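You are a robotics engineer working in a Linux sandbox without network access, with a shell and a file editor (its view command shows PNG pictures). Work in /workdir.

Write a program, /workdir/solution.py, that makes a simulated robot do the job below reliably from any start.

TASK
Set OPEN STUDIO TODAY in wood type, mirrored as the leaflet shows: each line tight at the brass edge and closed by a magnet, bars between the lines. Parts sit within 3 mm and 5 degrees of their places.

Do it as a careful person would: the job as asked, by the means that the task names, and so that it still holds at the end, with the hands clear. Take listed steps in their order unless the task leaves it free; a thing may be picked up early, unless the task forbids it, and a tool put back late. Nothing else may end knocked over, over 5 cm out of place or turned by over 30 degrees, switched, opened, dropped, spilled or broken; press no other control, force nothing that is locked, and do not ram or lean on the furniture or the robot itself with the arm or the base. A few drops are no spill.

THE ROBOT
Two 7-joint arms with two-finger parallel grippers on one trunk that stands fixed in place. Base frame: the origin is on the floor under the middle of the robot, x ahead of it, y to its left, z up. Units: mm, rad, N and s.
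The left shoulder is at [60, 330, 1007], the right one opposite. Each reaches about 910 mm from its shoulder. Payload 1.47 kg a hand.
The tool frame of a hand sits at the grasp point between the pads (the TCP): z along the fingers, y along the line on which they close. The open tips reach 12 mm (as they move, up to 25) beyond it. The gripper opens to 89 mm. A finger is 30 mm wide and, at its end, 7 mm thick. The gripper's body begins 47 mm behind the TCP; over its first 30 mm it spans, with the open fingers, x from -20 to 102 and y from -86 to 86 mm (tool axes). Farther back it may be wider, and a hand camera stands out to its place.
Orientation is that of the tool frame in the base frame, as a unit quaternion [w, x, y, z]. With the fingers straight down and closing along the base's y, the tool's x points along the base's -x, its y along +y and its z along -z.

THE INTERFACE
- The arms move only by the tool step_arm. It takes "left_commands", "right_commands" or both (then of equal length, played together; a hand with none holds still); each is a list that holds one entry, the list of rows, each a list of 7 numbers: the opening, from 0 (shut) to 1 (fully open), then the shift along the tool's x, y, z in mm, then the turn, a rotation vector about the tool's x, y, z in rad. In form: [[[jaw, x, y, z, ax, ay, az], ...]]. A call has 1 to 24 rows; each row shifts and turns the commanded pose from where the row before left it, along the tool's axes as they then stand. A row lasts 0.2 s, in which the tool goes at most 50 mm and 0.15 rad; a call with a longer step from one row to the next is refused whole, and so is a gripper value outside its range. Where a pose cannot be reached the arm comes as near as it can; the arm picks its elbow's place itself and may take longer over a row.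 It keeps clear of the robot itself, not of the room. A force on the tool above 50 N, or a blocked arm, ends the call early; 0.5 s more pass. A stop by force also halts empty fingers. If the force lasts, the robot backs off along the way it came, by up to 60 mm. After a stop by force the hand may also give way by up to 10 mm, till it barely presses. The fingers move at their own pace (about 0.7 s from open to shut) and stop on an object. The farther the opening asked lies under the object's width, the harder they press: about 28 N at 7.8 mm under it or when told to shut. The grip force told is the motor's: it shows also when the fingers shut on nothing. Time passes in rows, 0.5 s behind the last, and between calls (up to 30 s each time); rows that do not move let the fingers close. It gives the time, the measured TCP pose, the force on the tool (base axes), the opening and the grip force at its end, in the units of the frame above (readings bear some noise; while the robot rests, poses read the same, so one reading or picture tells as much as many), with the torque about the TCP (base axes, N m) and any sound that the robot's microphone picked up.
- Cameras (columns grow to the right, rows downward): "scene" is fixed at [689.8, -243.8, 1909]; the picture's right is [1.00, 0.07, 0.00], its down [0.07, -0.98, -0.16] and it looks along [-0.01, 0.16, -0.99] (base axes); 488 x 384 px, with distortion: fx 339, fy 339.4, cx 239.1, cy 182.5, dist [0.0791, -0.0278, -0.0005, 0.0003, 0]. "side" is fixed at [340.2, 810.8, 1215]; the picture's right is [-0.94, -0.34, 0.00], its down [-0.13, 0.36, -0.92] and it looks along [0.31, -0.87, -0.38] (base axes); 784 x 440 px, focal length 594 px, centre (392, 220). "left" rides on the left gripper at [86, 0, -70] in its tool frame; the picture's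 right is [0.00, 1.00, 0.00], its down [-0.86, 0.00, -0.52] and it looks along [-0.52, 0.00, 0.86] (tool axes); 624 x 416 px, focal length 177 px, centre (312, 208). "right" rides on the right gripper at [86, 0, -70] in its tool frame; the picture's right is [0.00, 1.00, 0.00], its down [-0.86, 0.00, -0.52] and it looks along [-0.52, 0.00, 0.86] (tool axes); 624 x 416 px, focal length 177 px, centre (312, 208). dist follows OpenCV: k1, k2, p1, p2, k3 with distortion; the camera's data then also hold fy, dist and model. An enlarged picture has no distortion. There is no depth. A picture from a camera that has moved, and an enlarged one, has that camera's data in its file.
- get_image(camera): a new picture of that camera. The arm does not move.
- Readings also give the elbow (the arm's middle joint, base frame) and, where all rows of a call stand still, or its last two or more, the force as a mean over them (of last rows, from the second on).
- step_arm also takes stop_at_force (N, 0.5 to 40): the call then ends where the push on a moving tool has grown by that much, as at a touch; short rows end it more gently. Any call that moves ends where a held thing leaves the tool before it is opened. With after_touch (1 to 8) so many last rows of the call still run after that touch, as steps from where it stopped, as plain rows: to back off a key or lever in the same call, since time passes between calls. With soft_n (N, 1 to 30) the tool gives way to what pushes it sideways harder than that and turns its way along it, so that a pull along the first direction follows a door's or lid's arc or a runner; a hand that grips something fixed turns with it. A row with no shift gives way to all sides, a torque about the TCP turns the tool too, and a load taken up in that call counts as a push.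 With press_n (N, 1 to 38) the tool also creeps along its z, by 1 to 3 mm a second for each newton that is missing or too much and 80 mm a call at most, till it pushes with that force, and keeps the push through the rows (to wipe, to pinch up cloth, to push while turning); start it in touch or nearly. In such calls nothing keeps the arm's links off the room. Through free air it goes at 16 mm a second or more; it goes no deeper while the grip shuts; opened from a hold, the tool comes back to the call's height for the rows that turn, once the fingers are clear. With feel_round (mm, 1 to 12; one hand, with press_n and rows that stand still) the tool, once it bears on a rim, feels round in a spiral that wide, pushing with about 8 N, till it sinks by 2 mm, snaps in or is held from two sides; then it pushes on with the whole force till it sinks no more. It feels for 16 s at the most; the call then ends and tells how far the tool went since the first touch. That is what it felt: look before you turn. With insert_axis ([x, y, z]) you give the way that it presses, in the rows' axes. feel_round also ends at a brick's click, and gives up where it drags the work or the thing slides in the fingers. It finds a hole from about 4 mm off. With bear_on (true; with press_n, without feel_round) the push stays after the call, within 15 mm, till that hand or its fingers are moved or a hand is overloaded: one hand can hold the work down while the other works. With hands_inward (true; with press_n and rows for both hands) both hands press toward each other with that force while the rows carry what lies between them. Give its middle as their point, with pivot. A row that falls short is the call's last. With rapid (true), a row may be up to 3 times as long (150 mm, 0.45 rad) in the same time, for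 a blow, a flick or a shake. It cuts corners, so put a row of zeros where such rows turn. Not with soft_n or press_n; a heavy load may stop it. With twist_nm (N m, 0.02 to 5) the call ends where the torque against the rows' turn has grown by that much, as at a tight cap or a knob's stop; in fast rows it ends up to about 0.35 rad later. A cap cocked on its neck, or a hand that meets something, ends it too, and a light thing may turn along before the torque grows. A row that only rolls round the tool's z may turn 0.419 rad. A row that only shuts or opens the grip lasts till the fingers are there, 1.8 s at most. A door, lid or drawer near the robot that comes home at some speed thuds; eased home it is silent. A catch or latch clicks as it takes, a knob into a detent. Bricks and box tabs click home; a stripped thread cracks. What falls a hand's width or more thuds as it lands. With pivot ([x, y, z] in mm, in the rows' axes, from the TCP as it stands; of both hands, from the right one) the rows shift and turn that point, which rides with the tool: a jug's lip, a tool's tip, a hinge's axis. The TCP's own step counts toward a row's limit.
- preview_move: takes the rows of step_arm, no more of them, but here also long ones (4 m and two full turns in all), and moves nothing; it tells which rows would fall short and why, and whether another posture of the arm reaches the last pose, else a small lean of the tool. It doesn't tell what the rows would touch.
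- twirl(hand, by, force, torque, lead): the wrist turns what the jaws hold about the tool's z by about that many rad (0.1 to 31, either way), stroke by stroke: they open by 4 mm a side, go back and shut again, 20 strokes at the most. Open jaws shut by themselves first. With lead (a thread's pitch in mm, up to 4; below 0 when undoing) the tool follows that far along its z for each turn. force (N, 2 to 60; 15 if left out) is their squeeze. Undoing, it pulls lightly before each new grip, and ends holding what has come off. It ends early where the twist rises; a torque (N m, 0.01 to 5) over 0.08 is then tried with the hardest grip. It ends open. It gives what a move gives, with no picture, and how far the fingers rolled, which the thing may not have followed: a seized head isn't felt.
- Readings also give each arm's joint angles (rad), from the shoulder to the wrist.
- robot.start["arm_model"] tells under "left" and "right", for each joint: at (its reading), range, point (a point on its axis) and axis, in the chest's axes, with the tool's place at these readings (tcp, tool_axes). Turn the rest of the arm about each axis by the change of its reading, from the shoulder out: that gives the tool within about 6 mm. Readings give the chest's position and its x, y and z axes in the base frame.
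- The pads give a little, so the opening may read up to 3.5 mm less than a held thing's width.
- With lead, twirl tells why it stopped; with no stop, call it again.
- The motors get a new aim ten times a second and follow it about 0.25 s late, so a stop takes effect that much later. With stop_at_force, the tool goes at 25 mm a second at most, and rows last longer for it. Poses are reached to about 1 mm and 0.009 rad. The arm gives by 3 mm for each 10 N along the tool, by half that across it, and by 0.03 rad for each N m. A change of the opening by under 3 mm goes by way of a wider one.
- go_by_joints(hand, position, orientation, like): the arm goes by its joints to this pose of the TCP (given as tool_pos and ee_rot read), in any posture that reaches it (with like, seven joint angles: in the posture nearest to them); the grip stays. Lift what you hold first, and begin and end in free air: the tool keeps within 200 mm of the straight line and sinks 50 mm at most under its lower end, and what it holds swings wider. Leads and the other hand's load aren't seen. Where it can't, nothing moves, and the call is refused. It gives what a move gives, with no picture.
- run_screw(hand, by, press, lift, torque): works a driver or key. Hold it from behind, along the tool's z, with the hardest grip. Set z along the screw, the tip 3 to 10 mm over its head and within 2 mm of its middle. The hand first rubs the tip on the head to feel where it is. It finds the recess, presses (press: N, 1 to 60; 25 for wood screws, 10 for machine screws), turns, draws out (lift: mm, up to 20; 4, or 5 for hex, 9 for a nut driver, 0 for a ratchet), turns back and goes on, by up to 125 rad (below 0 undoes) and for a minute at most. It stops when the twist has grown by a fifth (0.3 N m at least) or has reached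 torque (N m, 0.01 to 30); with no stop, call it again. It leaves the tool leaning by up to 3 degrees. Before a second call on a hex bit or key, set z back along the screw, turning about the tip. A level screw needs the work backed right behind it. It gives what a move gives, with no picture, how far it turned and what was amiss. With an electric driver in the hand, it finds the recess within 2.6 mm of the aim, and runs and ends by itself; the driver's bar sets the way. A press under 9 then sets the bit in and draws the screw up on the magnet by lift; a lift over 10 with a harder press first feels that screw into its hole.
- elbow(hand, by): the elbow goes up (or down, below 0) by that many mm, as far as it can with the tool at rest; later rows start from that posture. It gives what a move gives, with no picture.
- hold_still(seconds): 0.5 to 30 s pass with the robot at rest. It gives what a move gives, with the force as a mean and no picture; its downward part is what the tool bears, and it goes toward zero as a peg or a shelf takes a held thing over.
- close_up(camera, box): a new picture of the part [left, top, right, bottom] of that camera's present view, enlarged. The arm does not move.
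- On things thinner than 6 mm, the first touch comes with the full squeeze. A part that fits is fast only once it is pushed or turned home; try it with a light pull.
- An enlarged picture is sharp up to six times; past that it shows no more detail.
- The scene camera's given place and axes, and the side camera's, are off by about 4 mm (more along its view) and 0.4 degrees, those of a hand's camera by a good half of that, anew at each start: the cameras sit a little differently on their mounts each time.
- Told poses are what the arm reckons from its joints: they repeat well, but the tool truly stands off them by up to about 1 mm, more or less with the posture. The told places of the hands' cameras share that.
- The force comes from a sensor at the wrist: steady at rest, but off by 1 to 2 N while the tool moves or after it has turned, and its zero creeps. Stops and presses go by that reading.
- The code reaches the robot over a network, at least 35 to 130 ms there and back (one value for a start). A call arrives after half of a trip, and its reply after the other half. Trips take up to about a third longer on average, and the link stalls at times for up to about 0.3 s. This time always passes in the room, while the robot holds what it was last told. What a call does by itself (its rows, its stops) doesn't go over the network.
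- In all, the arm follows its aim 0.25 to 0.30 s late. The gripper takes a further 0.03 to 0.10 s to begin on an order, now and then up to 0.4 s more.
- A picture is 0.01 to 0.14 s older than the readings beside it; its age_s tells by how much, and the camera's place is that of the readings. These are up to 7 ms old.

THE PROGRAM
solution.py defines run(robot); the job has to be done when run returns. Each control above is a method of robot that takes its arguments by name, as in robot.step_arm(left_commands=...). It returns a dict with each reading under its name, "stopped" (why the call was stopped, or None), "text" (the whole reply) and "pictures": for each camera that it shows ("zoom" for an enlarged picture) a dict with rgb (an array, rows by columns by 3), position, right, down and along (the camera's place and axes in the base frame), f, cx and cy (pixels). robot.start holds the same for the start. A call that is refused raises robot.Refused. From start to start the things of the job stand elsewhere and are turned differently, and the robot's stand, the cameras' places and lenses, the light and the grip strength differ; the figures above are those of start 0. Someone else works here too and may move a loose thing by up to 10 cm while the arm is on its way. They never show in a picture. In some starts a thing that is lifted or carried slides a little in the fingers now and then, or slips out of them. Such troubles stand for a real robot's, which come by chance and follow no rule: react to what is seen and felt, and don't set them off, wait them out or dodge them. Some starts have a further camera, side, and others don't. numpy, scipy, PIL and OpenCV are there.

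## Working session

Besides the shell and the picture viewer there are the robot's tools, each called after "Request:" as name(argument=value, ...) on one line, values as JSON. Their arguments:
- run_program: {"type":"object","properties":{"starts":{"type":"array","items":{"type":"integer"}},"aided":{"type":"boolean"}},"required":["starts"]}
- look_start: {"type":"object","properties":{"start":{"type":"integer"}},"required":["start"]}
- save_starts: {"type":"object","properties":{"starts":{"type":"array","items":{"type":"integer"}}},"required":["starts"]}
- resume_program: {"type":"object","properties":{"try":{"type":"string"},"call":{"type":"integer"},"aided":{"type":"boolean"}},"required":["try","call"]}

Start 0 reads:
time: 0.0
left_tool_pos: [452.4, 265.4, 1083.9]
left_ee_rot: [0.0, 0.0, 1.0, 0.0]
left_ft_force: [0.0, 0.0, 0.0]
left_ft_torque: [0.0, 0.0, 0.0]
left_grip_width: 88.7
left_gripper_force: 0.0
left_joint angles: [1.124, -0.412, -0.771, 1.977, -0.284, 1.471, -2.716]
left_elbow: [57.0, 420.9, 1291.0]
right_tool_pos: [490.4, -211.5, 996.2]
right_ee_rot: [0.0, 0.0, 1.0, 0.0]
right_ft_force: [0.0, 0.0, 0.0]
right_ft_torque: [0.0, 0.0, 0.0]
right_grip_width: 88.7
right_gripper_force: 0.0
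right_joint angles: [1.812, -0.571, -1.292, 2.03, -0.564, 1.328, -2.424]
right_elbow: [144.0, -459.9, 1261.1]
chest position: [-0.0, 0.2, 1007.0]
chest axes: [[1.0, 0.0, 0.0], [0.0, 1.0, 0.0], [0.0, 0.0, 1.0]]
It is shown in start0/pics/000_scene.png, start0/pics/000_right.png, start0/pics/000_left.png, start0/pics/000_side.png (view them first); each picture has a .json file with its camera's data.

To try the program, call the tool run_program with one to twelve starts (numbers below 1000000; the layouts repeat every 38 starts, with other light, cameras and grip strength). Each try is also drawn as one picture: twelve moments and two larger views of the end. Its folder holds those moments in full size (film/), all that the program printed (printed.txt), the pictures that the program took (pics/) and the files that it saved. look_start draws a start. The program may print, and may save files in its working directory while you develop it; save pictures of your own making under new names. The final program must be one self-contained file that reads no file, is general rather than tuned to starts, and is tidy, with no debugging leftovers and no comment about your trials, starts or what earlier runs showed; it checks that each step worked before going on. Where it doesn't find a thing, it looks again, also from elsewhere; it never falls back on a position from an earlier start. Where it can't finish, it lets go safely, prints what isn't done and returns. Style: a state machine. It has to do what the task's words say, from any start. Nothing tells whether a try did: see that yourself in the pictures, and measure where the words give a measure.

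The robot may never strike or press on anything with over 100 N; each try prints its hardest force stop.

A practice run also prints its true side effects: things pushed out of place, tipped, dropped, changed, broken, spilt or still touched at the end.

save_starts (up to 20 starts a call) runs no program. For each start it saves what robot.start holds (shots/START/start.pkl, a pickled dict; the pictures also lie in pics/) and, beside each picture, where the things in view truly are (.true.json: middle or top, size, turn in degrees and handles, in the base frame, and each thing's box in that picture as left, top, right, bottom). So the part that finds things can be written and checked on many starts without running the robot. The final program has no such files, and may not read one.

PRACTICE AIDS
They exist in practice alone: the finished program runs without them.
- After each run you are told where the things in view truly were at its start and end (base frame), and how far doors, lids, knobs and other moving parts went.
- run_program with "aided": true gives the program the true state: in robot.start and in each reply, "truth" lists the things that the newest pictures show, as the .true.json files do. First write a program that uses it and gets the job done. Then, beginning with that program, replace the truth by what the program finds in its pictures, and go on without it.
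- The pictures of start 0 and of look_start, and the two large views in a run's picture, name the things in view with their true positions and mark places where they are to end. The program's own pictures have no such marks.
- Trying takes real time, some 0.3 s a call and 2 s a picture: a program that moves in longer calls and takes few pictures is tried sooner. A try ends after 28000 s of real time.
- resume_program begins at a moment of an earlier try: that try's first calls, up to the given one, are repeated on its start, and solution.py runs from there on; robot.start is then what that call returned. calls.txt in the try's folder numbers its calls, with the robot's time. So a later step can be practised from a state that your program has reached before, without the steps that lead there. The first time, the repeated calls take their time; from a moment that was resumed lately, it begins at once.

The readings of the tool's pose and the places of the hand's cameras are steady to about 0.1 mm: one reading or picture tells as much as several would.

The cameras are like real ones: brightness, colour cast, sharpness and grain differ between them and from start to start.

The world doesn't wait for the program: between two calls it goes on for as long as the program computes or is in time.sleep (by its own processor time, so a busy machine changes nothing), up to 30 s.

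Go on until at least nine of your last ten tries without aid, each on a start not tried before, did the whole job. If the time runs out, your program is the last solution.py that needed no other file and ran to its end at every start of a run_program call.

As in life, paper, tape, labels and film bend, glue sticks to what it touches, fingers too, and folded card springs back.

```bash
cd /workdir; ls -laR . | head -50; cat start0/pics/*.json; nproc; free -g; python3 -c "import sys, numpy, scipy, cv2, PIL; print(sys.version, numpy.__version__, scipy.__version__, cv2.__version__, PIL.__version__)"
```

```text
.:
total 16
drwxr-xr-x  4 agent agent 4096 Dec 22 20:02 .
drwxr-xr-x 22 root  root  4096 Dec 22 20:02 ..
drwxr-xr-x  2 agent agent 4096 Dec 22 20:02 pics
drwxr-xr-x  3 agent agent 4096 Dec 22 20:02 start0

./pics:
total 8
drwxr-xr-x 2 agent agent 4096 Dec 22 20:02 .
drwxr-xr-x 4 agent agent 4096 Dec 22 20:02 ..

./start0:
total 12
drwxr-xr-x 3 agent agent 4096 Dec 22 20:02 .
drwxr-xr-x 4 agent agent 4096 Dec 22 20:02 ..
drwxr-xr-x 2 agent agent 4096 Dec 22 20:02 pics

./start0/pics:
total 1580
drwxr-xr-x 2 agent agent   4096 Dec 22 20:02 .
drwxr-xr-x 3 agent agent   4096 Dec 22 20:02 ..
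-rw-r--r-- 1 agent agent    191 Jan  1  1970 000_left.json
-rw-r--r-- 1 agent agent 437493 Jan  1  1970 000_left.png
-rw-r--r-- 1 agent agent    195 Jan  1  1970 000_right.json
-rw-r--r-- 1 agent agent 345476 Jan  1  1970 000_right.png
-rw-r--r-- 1 agent agent    274 Jan  1  1970 000_scene.json
-rw-r--r-- 1 agent agent 256863 Jan  1  1970 000_scene.png
-rw-r--r-- 1 agent agent    194 Jan  1  1970 000_side.json
-rw-r--r-- 1 agent agent 545797 Jan  1  1970 000_side.png
{"position": [366.7, 266.2, 1154.2], "right": [-0.0002, 1.0, -0.0001], "down": [0.8561, 0.0003, 0.5167], "along": [0.5167, 0.0, -0.8561], "f": 177.3, "cx": 312.0, "cy": 208.0, "age_s": 0.088}{"position": [404.3, -212.0, 1067.6], "right": [-0.0003, 1.0, 0.0008], "down": [0.8563, -0.0002, 0.5166], "along": [0.5166, 0.0008, -0.8563], "f": 177.3, "cx": 312.0, "cy": 208.0, "age_s": 0.097}{"position": [689.8, -243.8, 1909.0], "right": [0.9976, 0.0696, 0.0], "down": [0.0686, -0.9845, -0.1614], "along": [-0.0112, 0.161, -0.9869], "f": 339.0, "cx": 239.1, "cy": 182.5, "fy": 339.4, "dist": [0.0791, -0.0278, -0.0005, 0.0003, 0], "model": "radial", "age_s": 0.106}{"position": [340.2, 810.8, 1215.0], "right": [-0.9402, -0.3406, 0.0], "down": [-0.13, 0.3588, -0.9243], "along": [0.3148, -0.869, -0.3816], "f": 593.6, "cx": 392.0, "cy": 220.0, "age_s": 0.084}2
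               total        used        free      shared  buff/cache   available
Mem:               3           0           3           0           0           3
Swap:              0           0           0
3.13.15 (main, Aug  5 2026, 12:25:43) [GCC 15.3.0] 2.3.5 1.16.1 4.12.0 12.3.0
```

View /workdir/start0/pics/000_scene.png

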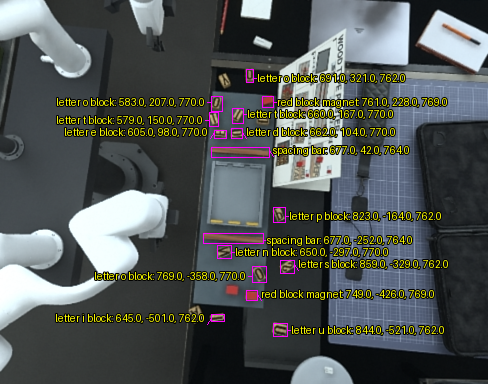

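View /workdir/start0/pics/000_right.png

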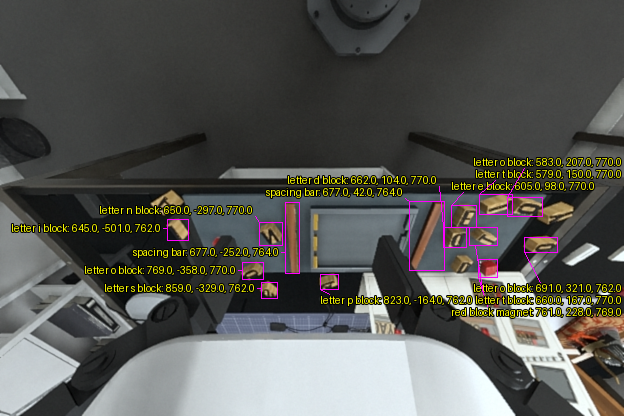

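View /workdir/start0/pics/000_left.png

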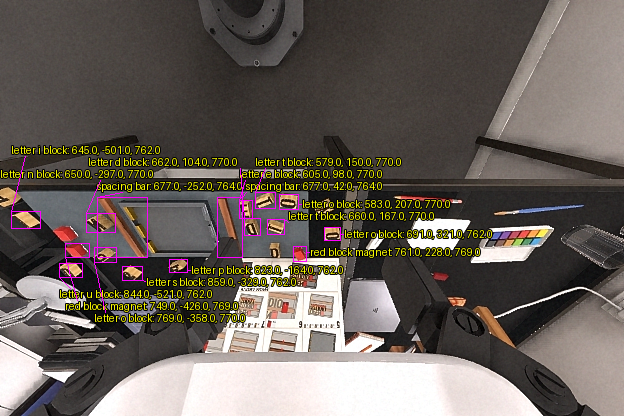

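View /workdir/start0/pics/000_side.png

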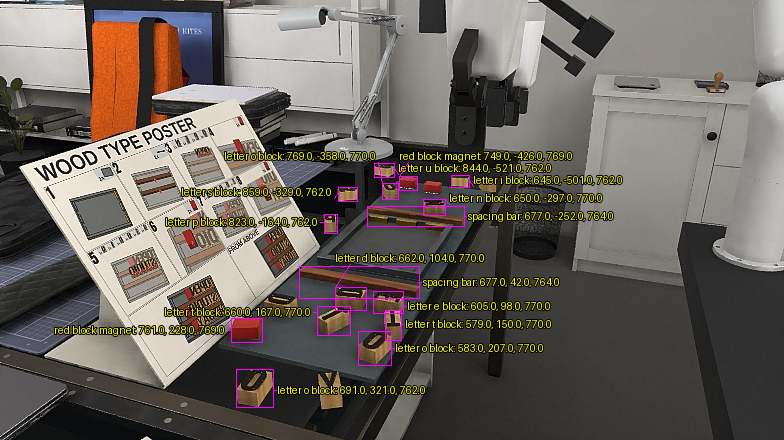

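Request:
save_starts(starts=[0,1,2,3,4,5,6,7,8,9,10,11,12,13,14,15,16,17,18,19])

```text
shots/0: start.pkl, pics/000_scene.true.json, pics/000_right.true.json, pics/000_left.true.json, pics/000_side.true.json
shots/1: start.pkl, pics/000_scene.true.json, pics/000_right.true.json, pics/000_left.true.json, pics/000_side.true.json
shots/2: start.pkl, pics/000_scene.true.json, pics/000_right.true.json, pics/000_left.true.json, pics/000_side.true.json
shots/3: start.pkl, pics/000_scene.true.json, pics/000_right.true.json, pics/000_left.true.json, pics/000_side.true.json
shots/4: start.pkl, pics/000_scene.true.json, pics/000_right.true.json, pics/000_left.true.json, pics/000_side.true.json
shots/5: start.pkl, pics/000_scene.true.json, pics/000_right.true.json, pics/000_left.true.json, pics/000_side.true.json
shots/6: start.pkl, pics/000_scene.true.json, pics/000_right.true.json, pics/000_left.true.json, pics/000_side.true.json
shots/7: start.pkl, pics/000_scene.true.json, pics/000_right.true.json, pics/000_left.true.json, pics/000_side.true.json
shots/8: start.pkl, pics/000_scene.true.json, pics/000_right.true.json, pics/000_left.true.json, pics/000_side.true.json
shots/9: start.pkl, pics/000_scene.true.json, pics/000_right.true.json, pics/000_left.true.json, pics/000_side.true.json
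shots/10: start.pkl, pics/000_scene.true.json, pics/000_right.true.json, pics/000_left.true.json, pics/000_side.true.json
shots/11: start.pkl, pics/000_scene.true.json, pics/000_right.true.json, pics/000_left.true.json, pics/000_side.true.json
shots/12: start.pkl, pics/000_scene.true.json, pics/000_right.true.json, pics/000_left.true.json, pics/000_side.true.json
shots/13: start.pkl, pics/000_scene.true.json, pics/000_right.true.json, pics/000_left.true.json, pics/000_side.true.json
shots/14: start.pkl, pics/000_scene.true.json, pics/000_right.true.json, pics/000_left.true.json, pics/000_side.true.json
shots/15: start.pkl, pics/000_scene.true.json, pics/000_right.true.json, pics/000_left.true.json, pics/000_side.true.json
shots/16: start.pkl, pics/000_scene.true.json, pics/000_right.true.json, pics/000_left.true.json, pics/000_side.true.json
shots/17: start.pkl, pics/000_scene.true.json, pics/000_right.true.json, pics/000_left.true.json, pics/000_side.true.json
shots/18: start.pkl, pics/000_scene.true.json, pics/000_right.true.json, pics/000_left.true.json, pics/000_side.true.json
shots/19: start.pkl, pics/000_scene.true.json, pics/000_right.true.json, pics/000_left.true.json, pics/000_side.true.json
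```

Request:
look_start(start=1)

```text
time: 0.0
left_tool_pos: [466.4, 261.5, 1014.5]
left_ee_rot: [0.001, 0.0, 1.0, 0.0]
left_ft_force: [0.0, 0.0, 0.0]
left_ft_torque: [0.0, 0.0, 0.0]
left_grip_width: 88.9
left_gripper_force: 0.2
left_joint angles: [1.482, -0.569, -1.073, 2.108, -0.506, 1.356, -2.543]
left_elbow: [93.9, 469.9, 1266.9]
right_tool_pos: [371.3, -124.1, 1085.4]
right_ee_rot: [0.0, 0.001, 1.0, 0.0]
right_ft_force: [0.0, 0.0, 0.0]
right_ft_torque: [0.0, 0.0, 0.0]
right_grip_width: 88.9
right_gripper_force: 0.1
right_joint angles: [1.056, -0.386, -0.379, 2.053, -0.141, 1.452, -2.421]
right_elbow: [44.9, -396.0, 1297.1]
chest position: [0.1, 0.1, 1006.8]
chest axes: [[1.0, -0.0002, 0.0], [0.0002, 1.0, 0.0], [0.0, 0.0, 1.0]]
pictures: runs/002_start1/pics/000_scene.png, runs/002_start1/pics/000_right.png, runs/002_start1/pics/000_left.png, runs/002_start1/pics/000_side.png
```

```bash
cd /workdir; ls shots/0 shots/0/pics; cat shots/0/pics/000_scene.true.json; echo; python3 -c "
import pickle
d=pickle.load(open('shots/0/start.pkl','rb'))
for k,v in d.items():
    if k=='pictures':
        for c,p in v.items(): print(c,{a:(b if a!='rgb' else b.shape) for a,b in p.items()})
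    else: print(k,repr(v))
"
```

```text
shots/0:
pics
start.pkl

shots/0/pics:
000_left.json
000_left.png
000_left.true.json
000_right.json
000_right.png
000_right.true.json
000_scene.json
000_scene.png
000_scene.true.json
000_side.json
000_side.png
000_side.true.json
{"time_s": 0.0, "things": [{"name": "spacing bar", "centre": [677.0, -252.0, 764.0], "size": [199.0, 18.0, 12.0], "yaw": 0.0, "tilt": 0, "foot_top_z": [758.0, 770.0], "box": [203, 233, 263, 243]}, {"name": "spacing bar", "centre": [677.0, 42.0, 764.0], "size": [199.0, 18.0, 12.0], "yaw": 0.0, "tilt": 0, "foot_top_z": [758.0, 770.0], "box": [211, 147, 269, 157]}, {"name": "letter o block", "centre": [691.0, 321.0, 762.0], "size": [26.0, 40.0, 23.0], "yaw": 6.0, "tilt": 0, "foot_top_z": [750.0, 773.0], "box": [246, 69, 253, 82]}, {"name": "letter p block", "centre": [823.0, -164.0, 762.0], "size": [23.0, 40.0, 23.0], "yaw": -153.0, "tilt": 0, "foot_top_z": [750.0, 773.0], "box": [273, 207, 285, 222]}, {"name": "letter e block", "centre": [605.0, 98.0, 770.0], "size": [20.0, 40.0, 23.0], "yaw": -90.0, "tilt": 0, "foot_top_z": [758.0, 781.0], "box": [214, 130, 226, 138]}, {"name": "letter n block", "centre": [650.0, -297.0, 770.0], "size": [28.0, 40.0, 23.0], "yaw": 115.0, "tilt": 0, "foot_top_z": [758.0, 781.0], "box": [217, 245, 231, 258]}, {"name": "red block magnet", "centre": [761.0, 228.0, 769.0], "size": [24.0, 36.0, 22.0], "yaw": -68.0, "tilt": 0, "foot_top_z": [758.0, 780.0], "box": [262, 96, 273, 107]}, {"name": "letter s block", "centre": [859.0, -329.0, 762.0], "size": [22.0, 40.0, 23.0], "yaw": -56.0, "tilt": 0, "foot_top_z": [750.0, 773.0], "box": [280, 260, 294, 273]}, {"name": "letter t block", "centre": [579.0, 150.0, 770.0], "size": [21.0, 40.0, 23.0], "yaw": 23.0, "tilt": 0, "foot_top_z": [758.0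, 781.0], "box": [209, 112, 218, 126]}, {"name": "letter u block", "centre": [844.0, -521.0, 762.0], "size": [27.0, 40.0, 23.0], "yaw": -97.0, "tilt": 0, "foot_top_z": [750.0, 773.0], "box": [273, 323, 287, 336]}, {"name": "letter d block", "centre": [662.0, 104.0, 770.0], "size": [25.0, 40.0, 23.0], "yaw": 98.0, "tilt": 0, "foot_top_z": [758.0, 781.0], "box": [231, 128, 242, 138]}, {"name": "letter i block", "centre": [645.0, -501.0, 762.0], "size": [13.0, 40.0, 23.0], "yaw": 101.0, "tilt": 0, "foot_top_z": [750.0, 773.0], "box": [211, 314, 224, 321]}, {"name": "letter o block", "centre": [583.0, 207.0, 770.0], "size": [26.0, 40.0, 23.0], "yaw": 171.0, "tilt": 0, "foot_top_z": [758.0, 781.0], "box": [211, 96, 222, 111]}, {"name": "red block magnet", "centre": [749.0, -426.0, 769.0], "size": [24.0, 36.0, 22.0], "yaw": -90.0, "tilt": 0, "foot_top_z": [758.0, 780.0], "box": [246, 290, 257, 300]}, {"name": "letter t block", "centre": [660.0, 167.0, 770.0], "size": [21.0, 40.0, 23.0], "yaw": 156.0, "tilt": 0, "foot_top_z": [758.0, 781.0], "box": [232, 108, 243, 123]}, {"name": "letter o block", "centre": [769.0, -358.0, 770.0], "size": [26.0, 40.0, 23.0], "yaw": 32.0, "tilt": 0, "foot_top_z": [758.0, 781.0], "box": [252, 266, 266, 282]}]}
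stopped None
text 'time: 0.0\nleft_tool_pos: [452.4, 265.4, 1083.9]\nleft_ee_rot: [0.0, 0.0, 1.0, 0.0]\nleft_ft_force: [0.0, 0.0, 0.0]\nleft_ft_torque: [0.0, 0.0, 0.0]\nleft_grip_width: 88.7\nleft_gripper_force: 0.0\nleft_joint angles: [1.124, -0.412, -0.771, 1.977, -0.284, 1.471, -2.716]\nleft_elbow: [57.0, 420.9, 1291.0]\nright_tool_pos: [490.4, -211.5, 996.2]\nright_ee_rot: [0.0, 0.0, 1.0, 0.0]\nright_ft_force: [0.0, 0.0, 0.0]\nright_ft_torque: [0.0, 0.0, 0.0]\nright_grip_width: 88.7\nright_gripper_force: 0.0\nright_joint angles: [1.812, -0.571, -1.292, 2.03, -0.564, 1.328, -2.424]\nright_elbow: [144.0, -459.9, 1261.1]\nchest position: [-0.0, 0.2, 1007.0]\nchest axes: [[1.0, 0.0, 0.0], [0.0, 1.0, 0.0], [0.0, 0.0, 1.0]]'
time 0.0
left_tool_pos [452.4, 265.4, 1083.9]
left_ee_rot [0.0, 0.0, 1.0, 0.0]
left_ft_force [0.0, 0.0, 0.0]
left_ft_torque [0.0, 0.0, 0.0]
left_grip_width 88.7
left_gripper_force 0.0
left_joint angles [1.124, -0.412, -0.771, 1.977, -0.284, 1.471, -2.716]
left_elbow [57.0, 420.9, 1291.0]
right_tool_pos [490.4, -211.5, 996.2]
right_ee_rot [0.0, 0.0, 1.0, 0.0]
right_ft_force [0.0, 0.0, 0.0]
right_ft_torque [0.0, 0.0, 0.0]
right_grip_width 88.7
right_gripper_force 0.0
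right_joint angles [1.812, -0.571, -1.292, 2.03, -0.564, 1.328, -2.424]
right_elbow [144.0, -459.9, 1261.1]
chest position [-0.0, 0.2, 1007.0]
chest axes [[1.0, 0.0, 0.0], [0.0, 1.0, 0.0], [0.0, 0.0, 1.0]]
scene {'position': array([ 689.8, -243.8, 1909. ]), 'right': array([0.9976, 0.0696, 0.    ]), 'down': array([ 0.0686, -0.9845, -0.1614]), 'along': array([-0.0112,  0.161 , -0.9869]), 'f': 339.0, 'cx': 239.1, 'cy': 182.5, 'fy': 339.4, 'dist': array([ 0.0791, -0.0278, -0.0005,  0.0003,  0.    ]), 'model': 'radial', 'age_s': 0.106, 'rgb': (384, 488, 3)}
right {'position': array([ 404.3, -212. , 1067.6]), 'right': array([-3.e-04,  1.e+00,  8.e-04]), 'down': array([ 8.563e-01, -2.000e-04,  5.166e-01]), 'along': array([ 5.166e-01,  8.000e-04, -8.563e-01]), 'f': 177.3, 'cx': 312.0, 'cy': 208.0, 'age_s': 0.097, 'rgb': (416, 624, 3)}
left {'position': array([ 366.7,  266.2, 1154.2]), 'right': array([-2.e-04,  1.e+00, -1.e-04]), 'down': array([8.561e-01, 3.000e-04, 5.167e-01]), 'along': array([ 0.5167,  0.    , -0.8561]), 'f': 177.3, 'cx': 312.0, 'cy': 208.0, 'age_s': 0.088, 'rgb': (416, 624, 3)}
side {'position': array([ 340.2,  810.8, 1215. ]), 'right': array([-0.9402, -0.3406,  0.    ]), 'down': array([-0.13  ,  0.3588, -0.9243]), 'along': array([ 0.3148, -0.869 , -0.3816]), 'f': 593.6, 'cx': 392.0, 'cy': 220.0, 'age_s': 0.084, 'rgb': (440, 784, 3)}
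arm_model {'left': {'at': [1.12452, -0.4126, -0.77178, 1.97781, -0.28466, 1.47184, -2.71556], 'range': [[-3.05433, 3.05433], [-2.02458, 2.05949], [-3.05433, 3.05433], [-0.05236, 3.15905], [-3.05433, 3.05433], [-1.65806, 3.10669], [-3.05433, 3.05433]], 'point': [[60.0, 330.0, 0.0], [60.0, 330.0, 0.0], [9.3, 436.0, 268.4], [57.2, 420.7, 283.5], [383.3, 296.8, 323.7], [383.3, 296.8, 323.7], [452.5, 265.5, 226.7]], 'axis': [[0.0, 0.0, -1.0], [0.9021, 0.4316, 0.0], [0.1731, -0.3617, -0.9161], [0.3708, 0.8856, -0.2796], [-0.9064, 0.4107, 0.0987], [0.4127, 0.9109, -0.0001], [0.0, 0.0001, 1.0]], 'slides': [False, False, False, False, False, False, False], 'tcp': [452.6, 265.4, 76.9], 'tool_axes': [[-1.0, -0.0006, 0.0], [-0.0006, 1.0, -0.0001], [0.0, -0.0001, -1.0]]}, 'right': {'at': [1.81095, -0.57037, -1.29172, 2.02982, -0.56357, 1.32872, -2.42356], 'range': [[-3.05433, 3.05433], [-2.02458, 2.05949], [-3.05433, 3.05433], [-0.05236, 3.15905], [-3.05433, 3.05433], [-1.65806, 3.10669], [-3.05433, 3.05433]], 'point': [[60.0, -330.0, 0.0], [60.0, -330.0, 0.0], [97.6, -483.7, 246.6], [143.8, -459.8, 254.4], [433.1, -261.7, 236.0], [433.1, -261.7, 236.0], [490.3, -211.7, 139.0]], 'axis': [[0.0, 0.0, 1.0], [-0.9713, -0.2379, 0.0], [0.1284, -0.5245, 0.8417], [-0.4601, 0.7204, 0.5191], [0.7307, 0.6393, -0.2395], [-0.6584, 0.7527, 0.0005], [-0.0003, 0.0005, -1.0]], 'slides': [False, False, False, False, False, False, False], 'tcp': [490.3, -211.6, -10.8], 'tool_axes': [[-1.0, -0.0006, 0.0003], [-0.0006, 1.0, 0.0005], [-0.0003, 0.0005, -1.0]]}}
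```

View /workdir/runs/002_start1/pics/000_scene.png

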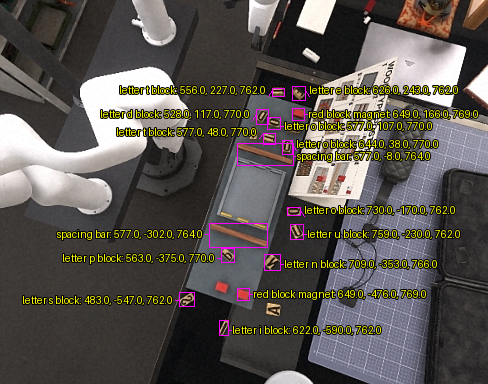

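View /workdir/runs/002_start1/pics/000_side.png

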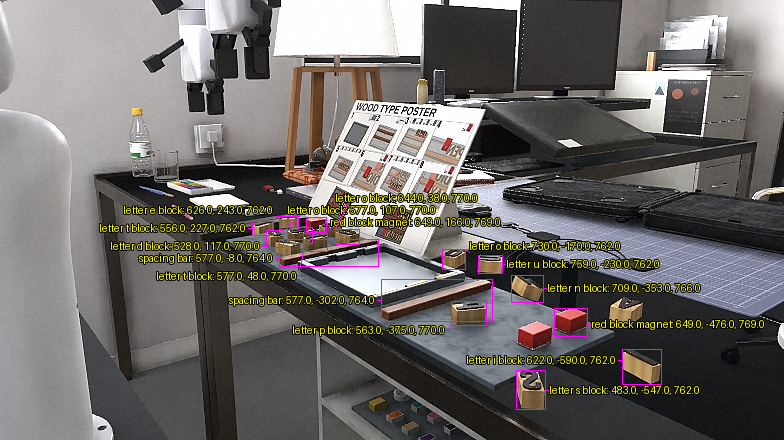

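Request:
save_starts(starts=[20,21,22,23,24,25,26,27,28,29,30,31,32,33,34,35,36,37])

```text
shots/20: start.pkl, pics/000_scene.true.json, pics/000_right.true.json, pics/000_left.true.json, pics/000_side.true.json
shots/21: start.pkl, pics/000_scene.true.json, pics/000_right.true.json, pics/000_left.true.json, pics/000_side.true.json
shots/22: start.pkl, pics/000_scene.true.json, pics/000_right.true.json, pics/000_left.true.json, pics/000_side.true.json
shots/23: start.pkl, pics/000_scene.true.json, pics/000_right.true.json, pics/000_left.true.json, pics/000_side.true.json
shots/24: start.pkl, pics/000_scene.true.json, pics/000_right.true.json, pics/000_left.true.json, pics/000_side.true.json
shots/25: start.pkl, pics/000_scene.true.json, pics/000_right.true.json, pics/000_left.true.json, pics/000_side.true.json
shots/26: start.pkl, pics/000_scene.true.json, pics/000_right.true.json, pics/000_left.true.json, pics/000_side.true.json
shots/27: start.pkl, pics/000_scene.true.json, pics/000_right.true.json, pics/000_left.true.json, pics/000_side.true.json
shots/28: start.pkl, pics/000_scene.true.json, pics/000_right.true.json, pics/000_left.true.json, pics/000_side.true.json
shots/29: start.pkl, pics/000_scene.true.json, pics/000_right.true.json, pics/000_left.true.json, pics/000_side.true.json
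shots/30: start.pkl, pics/000_scene.true.json, pics/000_right.true.json, pics/000_left.true.json, pics/000_side.true.json
shots/31: start.pkl, pics/000_scene.true.json, pics/000_right.true.json, pics/000_left.true.json, pics/000_side.true.json
shots/32: start.pkl, pics/000_scene.true.json, pics/000_right.true.json, pics/000_left.true.json, pics/000_side.true.json
shots/33: start.pkl, pics/000_scene.true.json, pics/000_right.true.json, pics/000_left.true.json, pics/000_side.true.json
shots/34: start.pkl, pics/000_scene.true.json, pics/000_right.true.json, pics/000_left.true.json, pics/000_side.true.json
shots/35: start.pkl, pics/000_scene.true.json, pics/000_right.true.json, pics/000_left.true.json, pics/000_side.true.json
shots/36: start.pkl, pics/000_scene.true.json, pics/000_right.true.json, pics/000_left.true.json, pics/000_side.true.json
shots/37: start.pkl, pics/000_scene.true.json, pics/000_right.true.json, pics/000_left.true.json, pics/000_side.true.json
```

```bash
cd /workdir; python3 -c "
import json,pickle,glob
for s in range(38):
    d=pickle.load(open(f'shots/{s}/start.pkl','rb'))
    T={}
    for f in glob.glob(f'shots/{s}/pics/*.true.json'):
        for t in json.load(open(f))['things']:
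            T[(t['name'],tuple(t['centre']))]=t
    bars=[(t['centre'],t['yaw']) for t in T.values() if 'bar' in t['name']]
    L=[t for t in T.values() if 'letter' in t['name']]
    import numpy as np
    C=np.array([t['centre'] for t in T.values()])
    print(s,len(T),bars,'x',C[:,0].min(),C[:,0].max(),'y',C[:,1].min(),C[:,1].max(),'tilt',[(t['name'][7],t['tilt']) for t in T.values() if t['tilt']],list(d['pictures'].keys())[3:], d['pictures']['scene']['rgb'].shape[:2], round(d['pictures']['scene']['f']), d['pictures']['scene']['position'].round(), d['pictures']['left']['f'],d['pictures']['left']['rgb'].shape[:2])
"
```

```text
0 16 [([677.0, -252.0, 764.0], 0.0), ([677.0, 42.0, 764.0], 0.0)] x 579.0 859.0 y -521.0 321.0 tilt [] ['side'] (384, 488) 339 [ 690. -244. 1909.] 177.3 (416, 624)
1 16 [([577.0, -302.0, 764.0], 0.0), ([577.0, -8.0, 764.0], 0.0)] x 483.0 759.0 y -590.0 243.0 tilt [('n', 21)] ['side'] (384, 488) 320 [ 587. -312. 1850.] 177.3 (416, 624)
2 16 [([627.0, -202.0, 764.0], 0.0), ([627.0, 92.0, 764.0], 0.0)] x 550.0 786.0 y -493.0 387.0 tilt [] ['side'] (384, 488) 424 [ 273.  -10. 1842.] 177.3 (416, 624)
3 16 [([627.0, -202.0, 764.0], 0.0), ([627.0, 92.0, 764.0], 0.0)] x 535.0 803.0 y -500.0 385.0 tilt [] ['side'] (384, 488) 530 [ 147. -297. 2153.] 177.3 (416, 624)
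4 16 [([627.0, -252.0, 764.0], 0.0), ([627.0, 42.0, 764.0], 0.0)] x 555.0 801.0 y -551.0 289.0 tilt [('d', 15)] ['side'] (384, 488) 320 [ 584. -361. 1838.] 177.3 (416, 624)
5 16 [([627.0, -102.0, 764.0], 0.0), ([627.0, 192.0, 764.0], 0.0)] x 541.0 800.0 y -353.0 437.0 tilt [('n', 22), ('t', 12)] ['side'] (384, 488) 353 [ 700.   17. 1855.] 177.3 (416, 624)
6 16 [([577.0, -202.0, 764.0], 0.0), ([577.0, 92.0, 764.0], 0.0)] x 473.0 740.0 y -449.0 356.0 tilt [] ['side'] (384, 488) 464 [ 250.   59. 1843.] 177.3 (416, 624)
7 16 [([677.0, -202.0, 764.0], 0.0), ([677.0, 92.0, 764.0], 0.0)] x 582.0 850.0 y -509.0 342.0 tilt [] ['side'] (384, 488) 462 [ 306.   48. 1815.] 177.3 (416, 624)
8 16 [([527.0, -252.0, 764.0], 0.0), ([527.0, 42.0, 764.0], 0.0)] x 458.0 695.0 y -531.0 331.0 tilt [] ['side'] (384, 488) 354 [ 495. -242. 1867.] 177.3 (416, 624)
9 16 [([677.0, -152.0, 764.0], 0.0), ([677.0, 142.0, 764.0], 0.0)] x 568.0 848.0 y -461.0 393.0 tilt [('u', 12)] ['side'] (384, 488) 392 [ 733.  181. 1887.] 177.3 (416, 624)
10 16 [([527.0, -202.0, 764.0], 0.0), ([527.0, 92.0, 764.0], 0.0)] x 438.0 705.0 y -502.0 325.0 tilt [('o', 13)] ['side'] (384, 488) 485 [ 722.   12. 1872.] 177.3 (416, 624)
11 16 [([577.0, -252.0, 764.0], 0.0), ([577.0, 42.0, 764.0], 0.0)] x 490.0 688.0 y -508.0 293.0 tilt [] ['side'] (384, 488) 530 [  99. -205. 2169.] 177.3 (416, 624)
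12 16 [([627.0, -102.0, 764.0], 0.0), ([627.0, 192.0, 764.0], 0.0)] x 523.0 802.0 y -394.0 466.0 tilt [('o', 26)] ['side'] (384, 488) 530 [ 148. -179. 2149.] 177.3 (416, 624)
13 16 [([577.0, -202.0, 764.0], 0.0), ([577.0, 92.0, 764.0], 0.0)] x 475.0 752.0 y -453.0 354.0 tilt [] ['side'] (384, 488) 425 [ 254.  -62. 1860.] 177.3 (416, 624)
14 16 [([677.0, -152.0, 764.0], 0.0), ([677.0, 142.0, 764.0], 0.0)] x 589.0 858.0 y -430.0 389.0 tilt [('t', 90)] ['side'] (384, 488) 491 [ 304.   31. 1861.] 177.3 (416, 624)
15 16 [([627.0, -252.0, 764.0], 0.0), ([627.0, 42.0, 764.0], 0.0)] x 538.0 808.0 y -502.0 319.0 tilt [('p', 22)] ['side'] (384, 488) 433 [ 259. -154. 1826.] 177.3 (416, 624)
16 16 [([677.0, -152.0, 764.0], 0.0), ([677.0, 142.0, 764.0], 0.0)] x 584.0 859.0 y -456.0 327.0 tilt [] ['side'] (384, 488) 378 [ 710.   13. 1867.] 177.3 (416, 624)
17 16 [([627.0, -252.0, 764.0], 0.0), ([627.0, 42.0, 764.0], 0.0)] x 522.0 780.0 y -514.0 271.0 tilt [('s', 90)] ['side'] (384, 488) 510 [ 333.   93. 1801.] 177.3 (416, 624)
18 16 [([577.0, -252.0, 764.0], 0.0), ([577.0, 42.0, 764.0], 0.0)] x 487.0 758.0 y -541.0 322.0 tilt [('n', 14)] ['side'] (384, 488) 338 [ 734. -223. 1839.] 177.3 (416, 624)
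19 16 [([677.0, -252.0, 764.0], 0.0), ([677.0, 42.0, 764.0], 0.0)] x 591.0 838.0 y -494.0 271.0 tilt [('n', 15), ('t', 13)] ['side'] (384, 488) 467 [ 347. -144. 1820.] 177.3 (416, 624)
20 16 [([577.0, -302.0, 764.0], 0.0), ([577.0, -8.0, 764.0], 0.0)] x 467.0 754.0 y -607.0 233.0 tilt [('o', 12), ('s', 90), ('t', 12)] ['side'] (384, 488) 530 [  71. -245. 2141.] 177.3 (416, 624)
21 16 [([677.0, -252.0, 764.0], 0.0), ([677.0, 42.0, 764.0], 0.0)] x 573.0 840.0 y -545.0 291.0 tilt [('o', 12)] ['side'] (384, 488) 443 [ 364.   13. 1848.] 177.3 (416, 624)
22 16 [([577.0, -152.0, 764.0], 0.0), ([577.0, 142.0, 764.0], 0.0)] x 471.0 743.0 y -385.0 392.0 tilt [('n', 14)] ['side'] (384, 488) 369 [ 740.  -94. 1816.] 177.3 (416, 624)
23 16 [([527.0, -102.0, 764.0], 0.0), ([527.0, 192.0, 764.0], 0.0)] x 445.0 705.0 y -344.0 435.0 tilt [] ['side'] (384, 488) 346 [ 695. -113. 1844.] 177.3 (416, 624)
24 16 [([614.0, -242.0, 764.0], -157.0), ([627.0, 92.0, 764.0], 0.0)] x 549.0 794.0 y -450.0 344.0 tilt [('t', 90), ('i', 90)] ['side'] (384, 488) 369 [ 427. -217. 1841.] 177.3 (416, 624)
25 16 [([677.0, -252.0, 764.0], 0.0), ([677.0, 42.0, 764.0], 0.0)] x 579.0 852.0 y -503.0 322.0 tilt [('o', 13)] ['side'] (384, 488) 470 [ 411.  -80. 1890.] 177.3 (416, 624)
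26 16 [([527.0, -152.0, 764.0], 0.0), ([527.0, 142.0, 764.0], 0.0)] x 416.0 692.0 y -326.0 402.0 tilt [] ['side'] (384, 488) 530 [  32. -167. 2159.] 177.3 (416, 624)
27 16 [([377.0, -252.0, 764.0], 0.0), ([377.0, 42.0, 764.0], 0.0)] x 273.0 545.0 y -500.0 298.0 tilt [] ['side'] (384, 488) 530 [-100.  199. 2132.] 177.3 (416, 624)
28 16 [([527.0, -152.0, 764.0], 0.0), ([527.0, 142.0, 764.0], 0.0)] x 434.0 710.0 y -401.0 395.0 tilt [('n', 17)] ['side'] (384, 488) 530 [ 724.  345. 2137.] 177.3 (416, 624)
29 16 [([677.0, -252.0, 764.0], 0.0), ([677.0, 42.0, 764.0], 0.0)] x 579.0 850.0 y -537.0 318.0 tilt [('o', 16)] ['side'] (384, 488) 415 [ 316.   59. 1818.] 177.3 (416, 624)
30 16 [([627.0, -202.0, 764.0], 0.0), ([627.0, 92.0, 764.0], 0.0)] x 532.0 810.0 y -465.0 362.0 tilt [('c', 15)] ['side'] (384, 488) 461 [ 471. -146. 1892.] 177.3 (416, 624)
31 16 [([327.0, -302.0, 764.0], 0.0), ([327.0, -8.0, 764.0], 0.0)] x 233.0 508.0 y -554.0 283.0 tilt [('u', 16)] ['side'] (384, 488) 437 [  32.  125. 1813.] 177.3 (416, 624)
32 16 [([577.0, -252.0, 764.0], 0.0), ([577.0, 42.0, 764.0], 0.0)] x 485.0 759.0 y -531.0 294.0 tilt [] ['side'] (384, 488) 530 [  -8. -202. 2122.] 177.3 (416, 624)
33 16 [([677.0, -302.0, 764.0], 0.0), ([677.0, -8.0, 764.0], 0.0)] x 572.0 849.0 y -585.0 277.0 tilt [('p', 15), ('n', 14)] ['side'] (384, 488) 419 [ 806. -131. 1868.] 177.3 (416, 624)
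34 16 [([627.0, -302.0, 764.0], 0.0), ([627.0, -8.0, 764.0], 0.0)] x 529.0 800.0 y -607.0 271.0 tilt [('p', 14), ('i', 17), ('o', 13)] ['side'] (384, 488) 300 [ 687. -254. 1886.] 177.3 (416, 624)
35 16 [([627.0, -202.0, 764.0], 0.0), ([627.0, 92.0, 764.0], 0.0)] x 515.0 807.0 y -449.0 375.0 tilt [('c', 17)] ['side'] (384, 488) 374 [ 695.  171. 1847.] 177.3 (416, 624)
36 16 [([377.0, -252.0, 764.0], 0.0), ([377.0, 42.0, 764.0], 0.0)] x 299.0 552.0 y -514.0 281.0 tilt [('e', 16), ('c', 15)] ['side'] (384, 488) 490 [  21.   57. 1794.] 177.3 (416, 624)
37 16 [([627.0, -302.0, 764.0], 0.0), ([627.0, -8.0, 764.0], 0.0)] x 536.0 795.0 y -552.0 240.0 tilt [('p', 15), ('u', 20)] ['side'] (384, 488) 333 [ 467.  -25. 1853.] 177.3 (416, 624)
```

```bash
cd /workdir; python3 -c "
import json,pickle,glob
for s in range(38):
    T={}
    for f in sorted(glob.glob(f'shots/{s}/pics/*.true.json'),key=lambda f:'scene' not in f):
        for t in json.load(open(f))['things']:
            T[(t['name'],tuple(t['centre']))]=t
    print(s,' '.join((t['name'].split()[1]+str(int(t['size'][0])) if 'letter' in t['name'] else t['name'].split()[-1][:3]) for t in T.values()))
"
python3 - <<'E'
from PIL import Image
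import pickle
for k in range(4):
    W=Image.new('RGB',(488*4,384*3))
    for i,s in enumerate(range(k*12,min(38,k*12+12))):
        d=pickle.load(open(f'/workdir/shots/{s}/start.pkl','rb'))
        W.paste(Image.fromarray(d['pictures']['scene']['rgb']),((i%4)*488,(i//4)*384))
    W.save(f'/workdir/pics/scenes{k}.png')
E
```

```text
0 bar bar o26 p23 e20 n28 mag s22 t21 u27 d25 i13 o26 mag t21 o26
1 bar bar o26 p23 e20 n28 mag s22 t21 u27 d25 i13 o26 mag t21 o26
2 bar bar o26 p23 e20 n28 mag s22 t21 u27 d25 i13 o26 mag t21 o26
3 bar bar o26 p23 e20 n28 mag s22 t21 u27 d25 i13 o26 mag t21 o26
4 bar bar o26 p23 e20 n28 mag s22 t21 u27 d25 i13 o26 mag t21 o26
5 bar bar o26 p23 e20 n28 mag s22 t21 u27 d25 i13 o26 mag t21 o26
6 bar bar o26 p23 e20 n28 mag s22 t21 u27 d25 i13 o26 mag t21 o26
7 bar bar o26 p23 e20 n28 mag s22 t21 u27 d25 i13 o26 mag t21 o26
8 bar bar o26 p23 e20 n28 mag s22 t21 u27 d25 i13 o26 mag t21 o26
9 bar bar o26 p23 e20 n28 mag s22 t21 u27 d25 i13 o26 mag t21 o26
10 bar bar o26 p23 e20 n28 mag s22 t21 u27 d25 i13 o26 mag t21 o26
11 bar bar o26 p23 e20 n28 mag s22 t21 u27 d25 i13 o26 mag t21 o26
12 bar bar o26 p23 e20 n28 mag s22 t21 u27 d25 i13 o26 mag t21 o26
13 bar bar o26 p23 e20 n28 mag s22 t21 u27 d25 i13 o26 mag t21 o26
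14 bar bar o26 p23 e20 n28 mag s22 t21 u27 d25 i13 o26 mag t21 o26
15 bar bar o26 p23 e20 n28 mag s22 t21 u27 d25 i13 o26 mag t21 o26
16 bar bar o26 p23 e20 n28 mag s22 t21 u27 d25 i13 o26 mag t21 o26
17 bar bar o26 p23 e20 n28 mag s22 t21 u27 d25 i13 o26 mag t21 o26
18 bar bar o26 p23 e20 n28 mag s22 t21 u27 d25 i13 o26 mag t21 o26
19 bar bar o26 p23 e20 n28 mag s22 t21 u27 d25 i13 o26 mag t21 o26
20 bar bar o26 p23 e20 n28 mag s22 t21 u27 d25 i13 o26 mag t21 o26
21 bar bar o26 p23 e20 n28 mag s22 t21 u27 d25 i13 o26 mag t21 o26
22 bar bar o26 p23 e20 n28 mag s22 t21 u27 d25 i13 o26 mag t21 o26
23 bar bar o26 p23 e20 n28 mag s22 t21 u27 d25 i13 o26 mag t21 o26
24 bar bar o26 p23 e20 n28 mag s22 t21 u27 d25 i13 o26 mag t21 o26
25 bar bar o26 p23 e20 n28 mag s22 t21 u27 d25 i13 o26 mag t21 o26
26 bar bar o26 p23 e20 n28 mag s22 t21 u27 d25 i13 o26 mag t21 o26
27 bar bar o26 p23 e20 n28 mag s22 t21 u27 d25 i13 o26 mag t21 o26
28 bar bar o26 p23 e20 n28 mag s22 t21 u27 d25 i13 o26 mag t21 o26
29 bar bar o26 p23 e20 n28 mag s22 t21 u27 d25 i13 o26 mag t21 o26
30 bar bar o26 p23 e20 n28 mag s22 t21 u27 d25 i13 o26 mag t21 o26
31 bar bar o26 p23 e20 n28 mag s22 t21 u27 d25 i13 o26 mag t21 o26
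32 bar bar o26 p23 e20 n28 mag s22 t21 u27 d25 i13 o26 mag t21 o26
33 bar bar o26 p23 e20 n28 mag s22 t21 u27 d25 i13 o26 mag t21 o26
34 bar bar o26 p23 e20 n28 mag s22 t21 u27 d25 i13 o26 mag t21 o26
35 bar bar o26 p23 e20 n28 mag s22 t21 u27 d25 i13 o26 mag t21 o26
36 bar bar o26 p23 e20 n28 mag s22 t21 u27 d25 i13 o26 mag t21 o26
37 bar bar o26 p23 e20 n28 mag s22 t21 u27 d25 i13 o26 mag t21 o26
```

View /workdir/pics/scenes0.png

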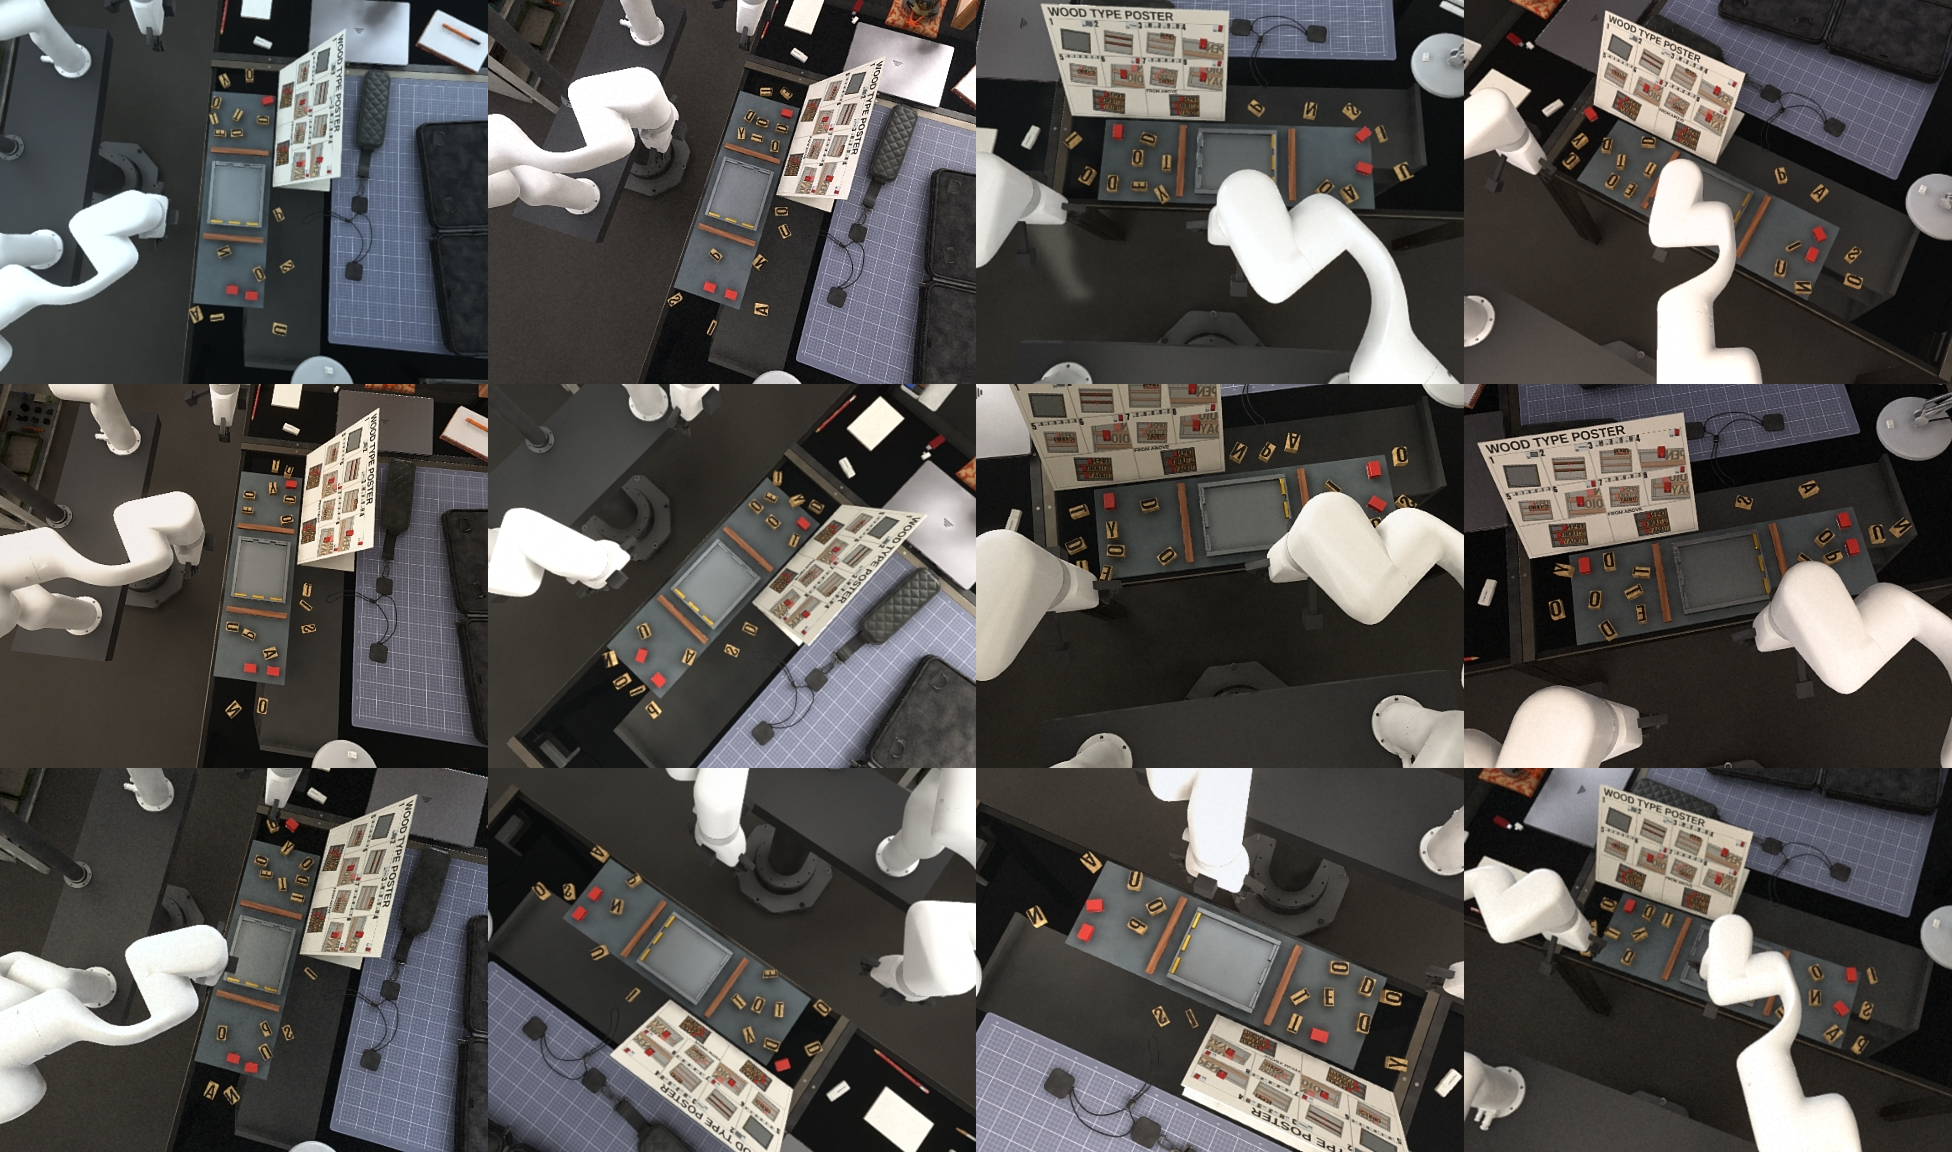

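```bash
cd /workdir; cat > solution.py <<'E'
import numpy as np, pickle
from PIL import Image
def run(robot):
    print([a for a in dir(robot) if not a.startswith('_')])
    T=robot.start.get('truth')
    print(T)
    for i,(cam,box) in enumerate([('scene',[60,0,230,130]),('scene',[60,0,150,66]),('scene',[145,0,235,66]),('scene',[60,55,150,125]),('scene',[145,55,235,125]),('scene',[205,115,325,205])]):
        r=robot.close_up(camera=cam,box=box)
        print(r['text'])
        p=r['pictures']['zoom']
        print({k:v for k,v in p.items() if k!='rgb'},p['rgb'].shape)
        print(r.get('truth'))
E
```

```text
(no output)
```

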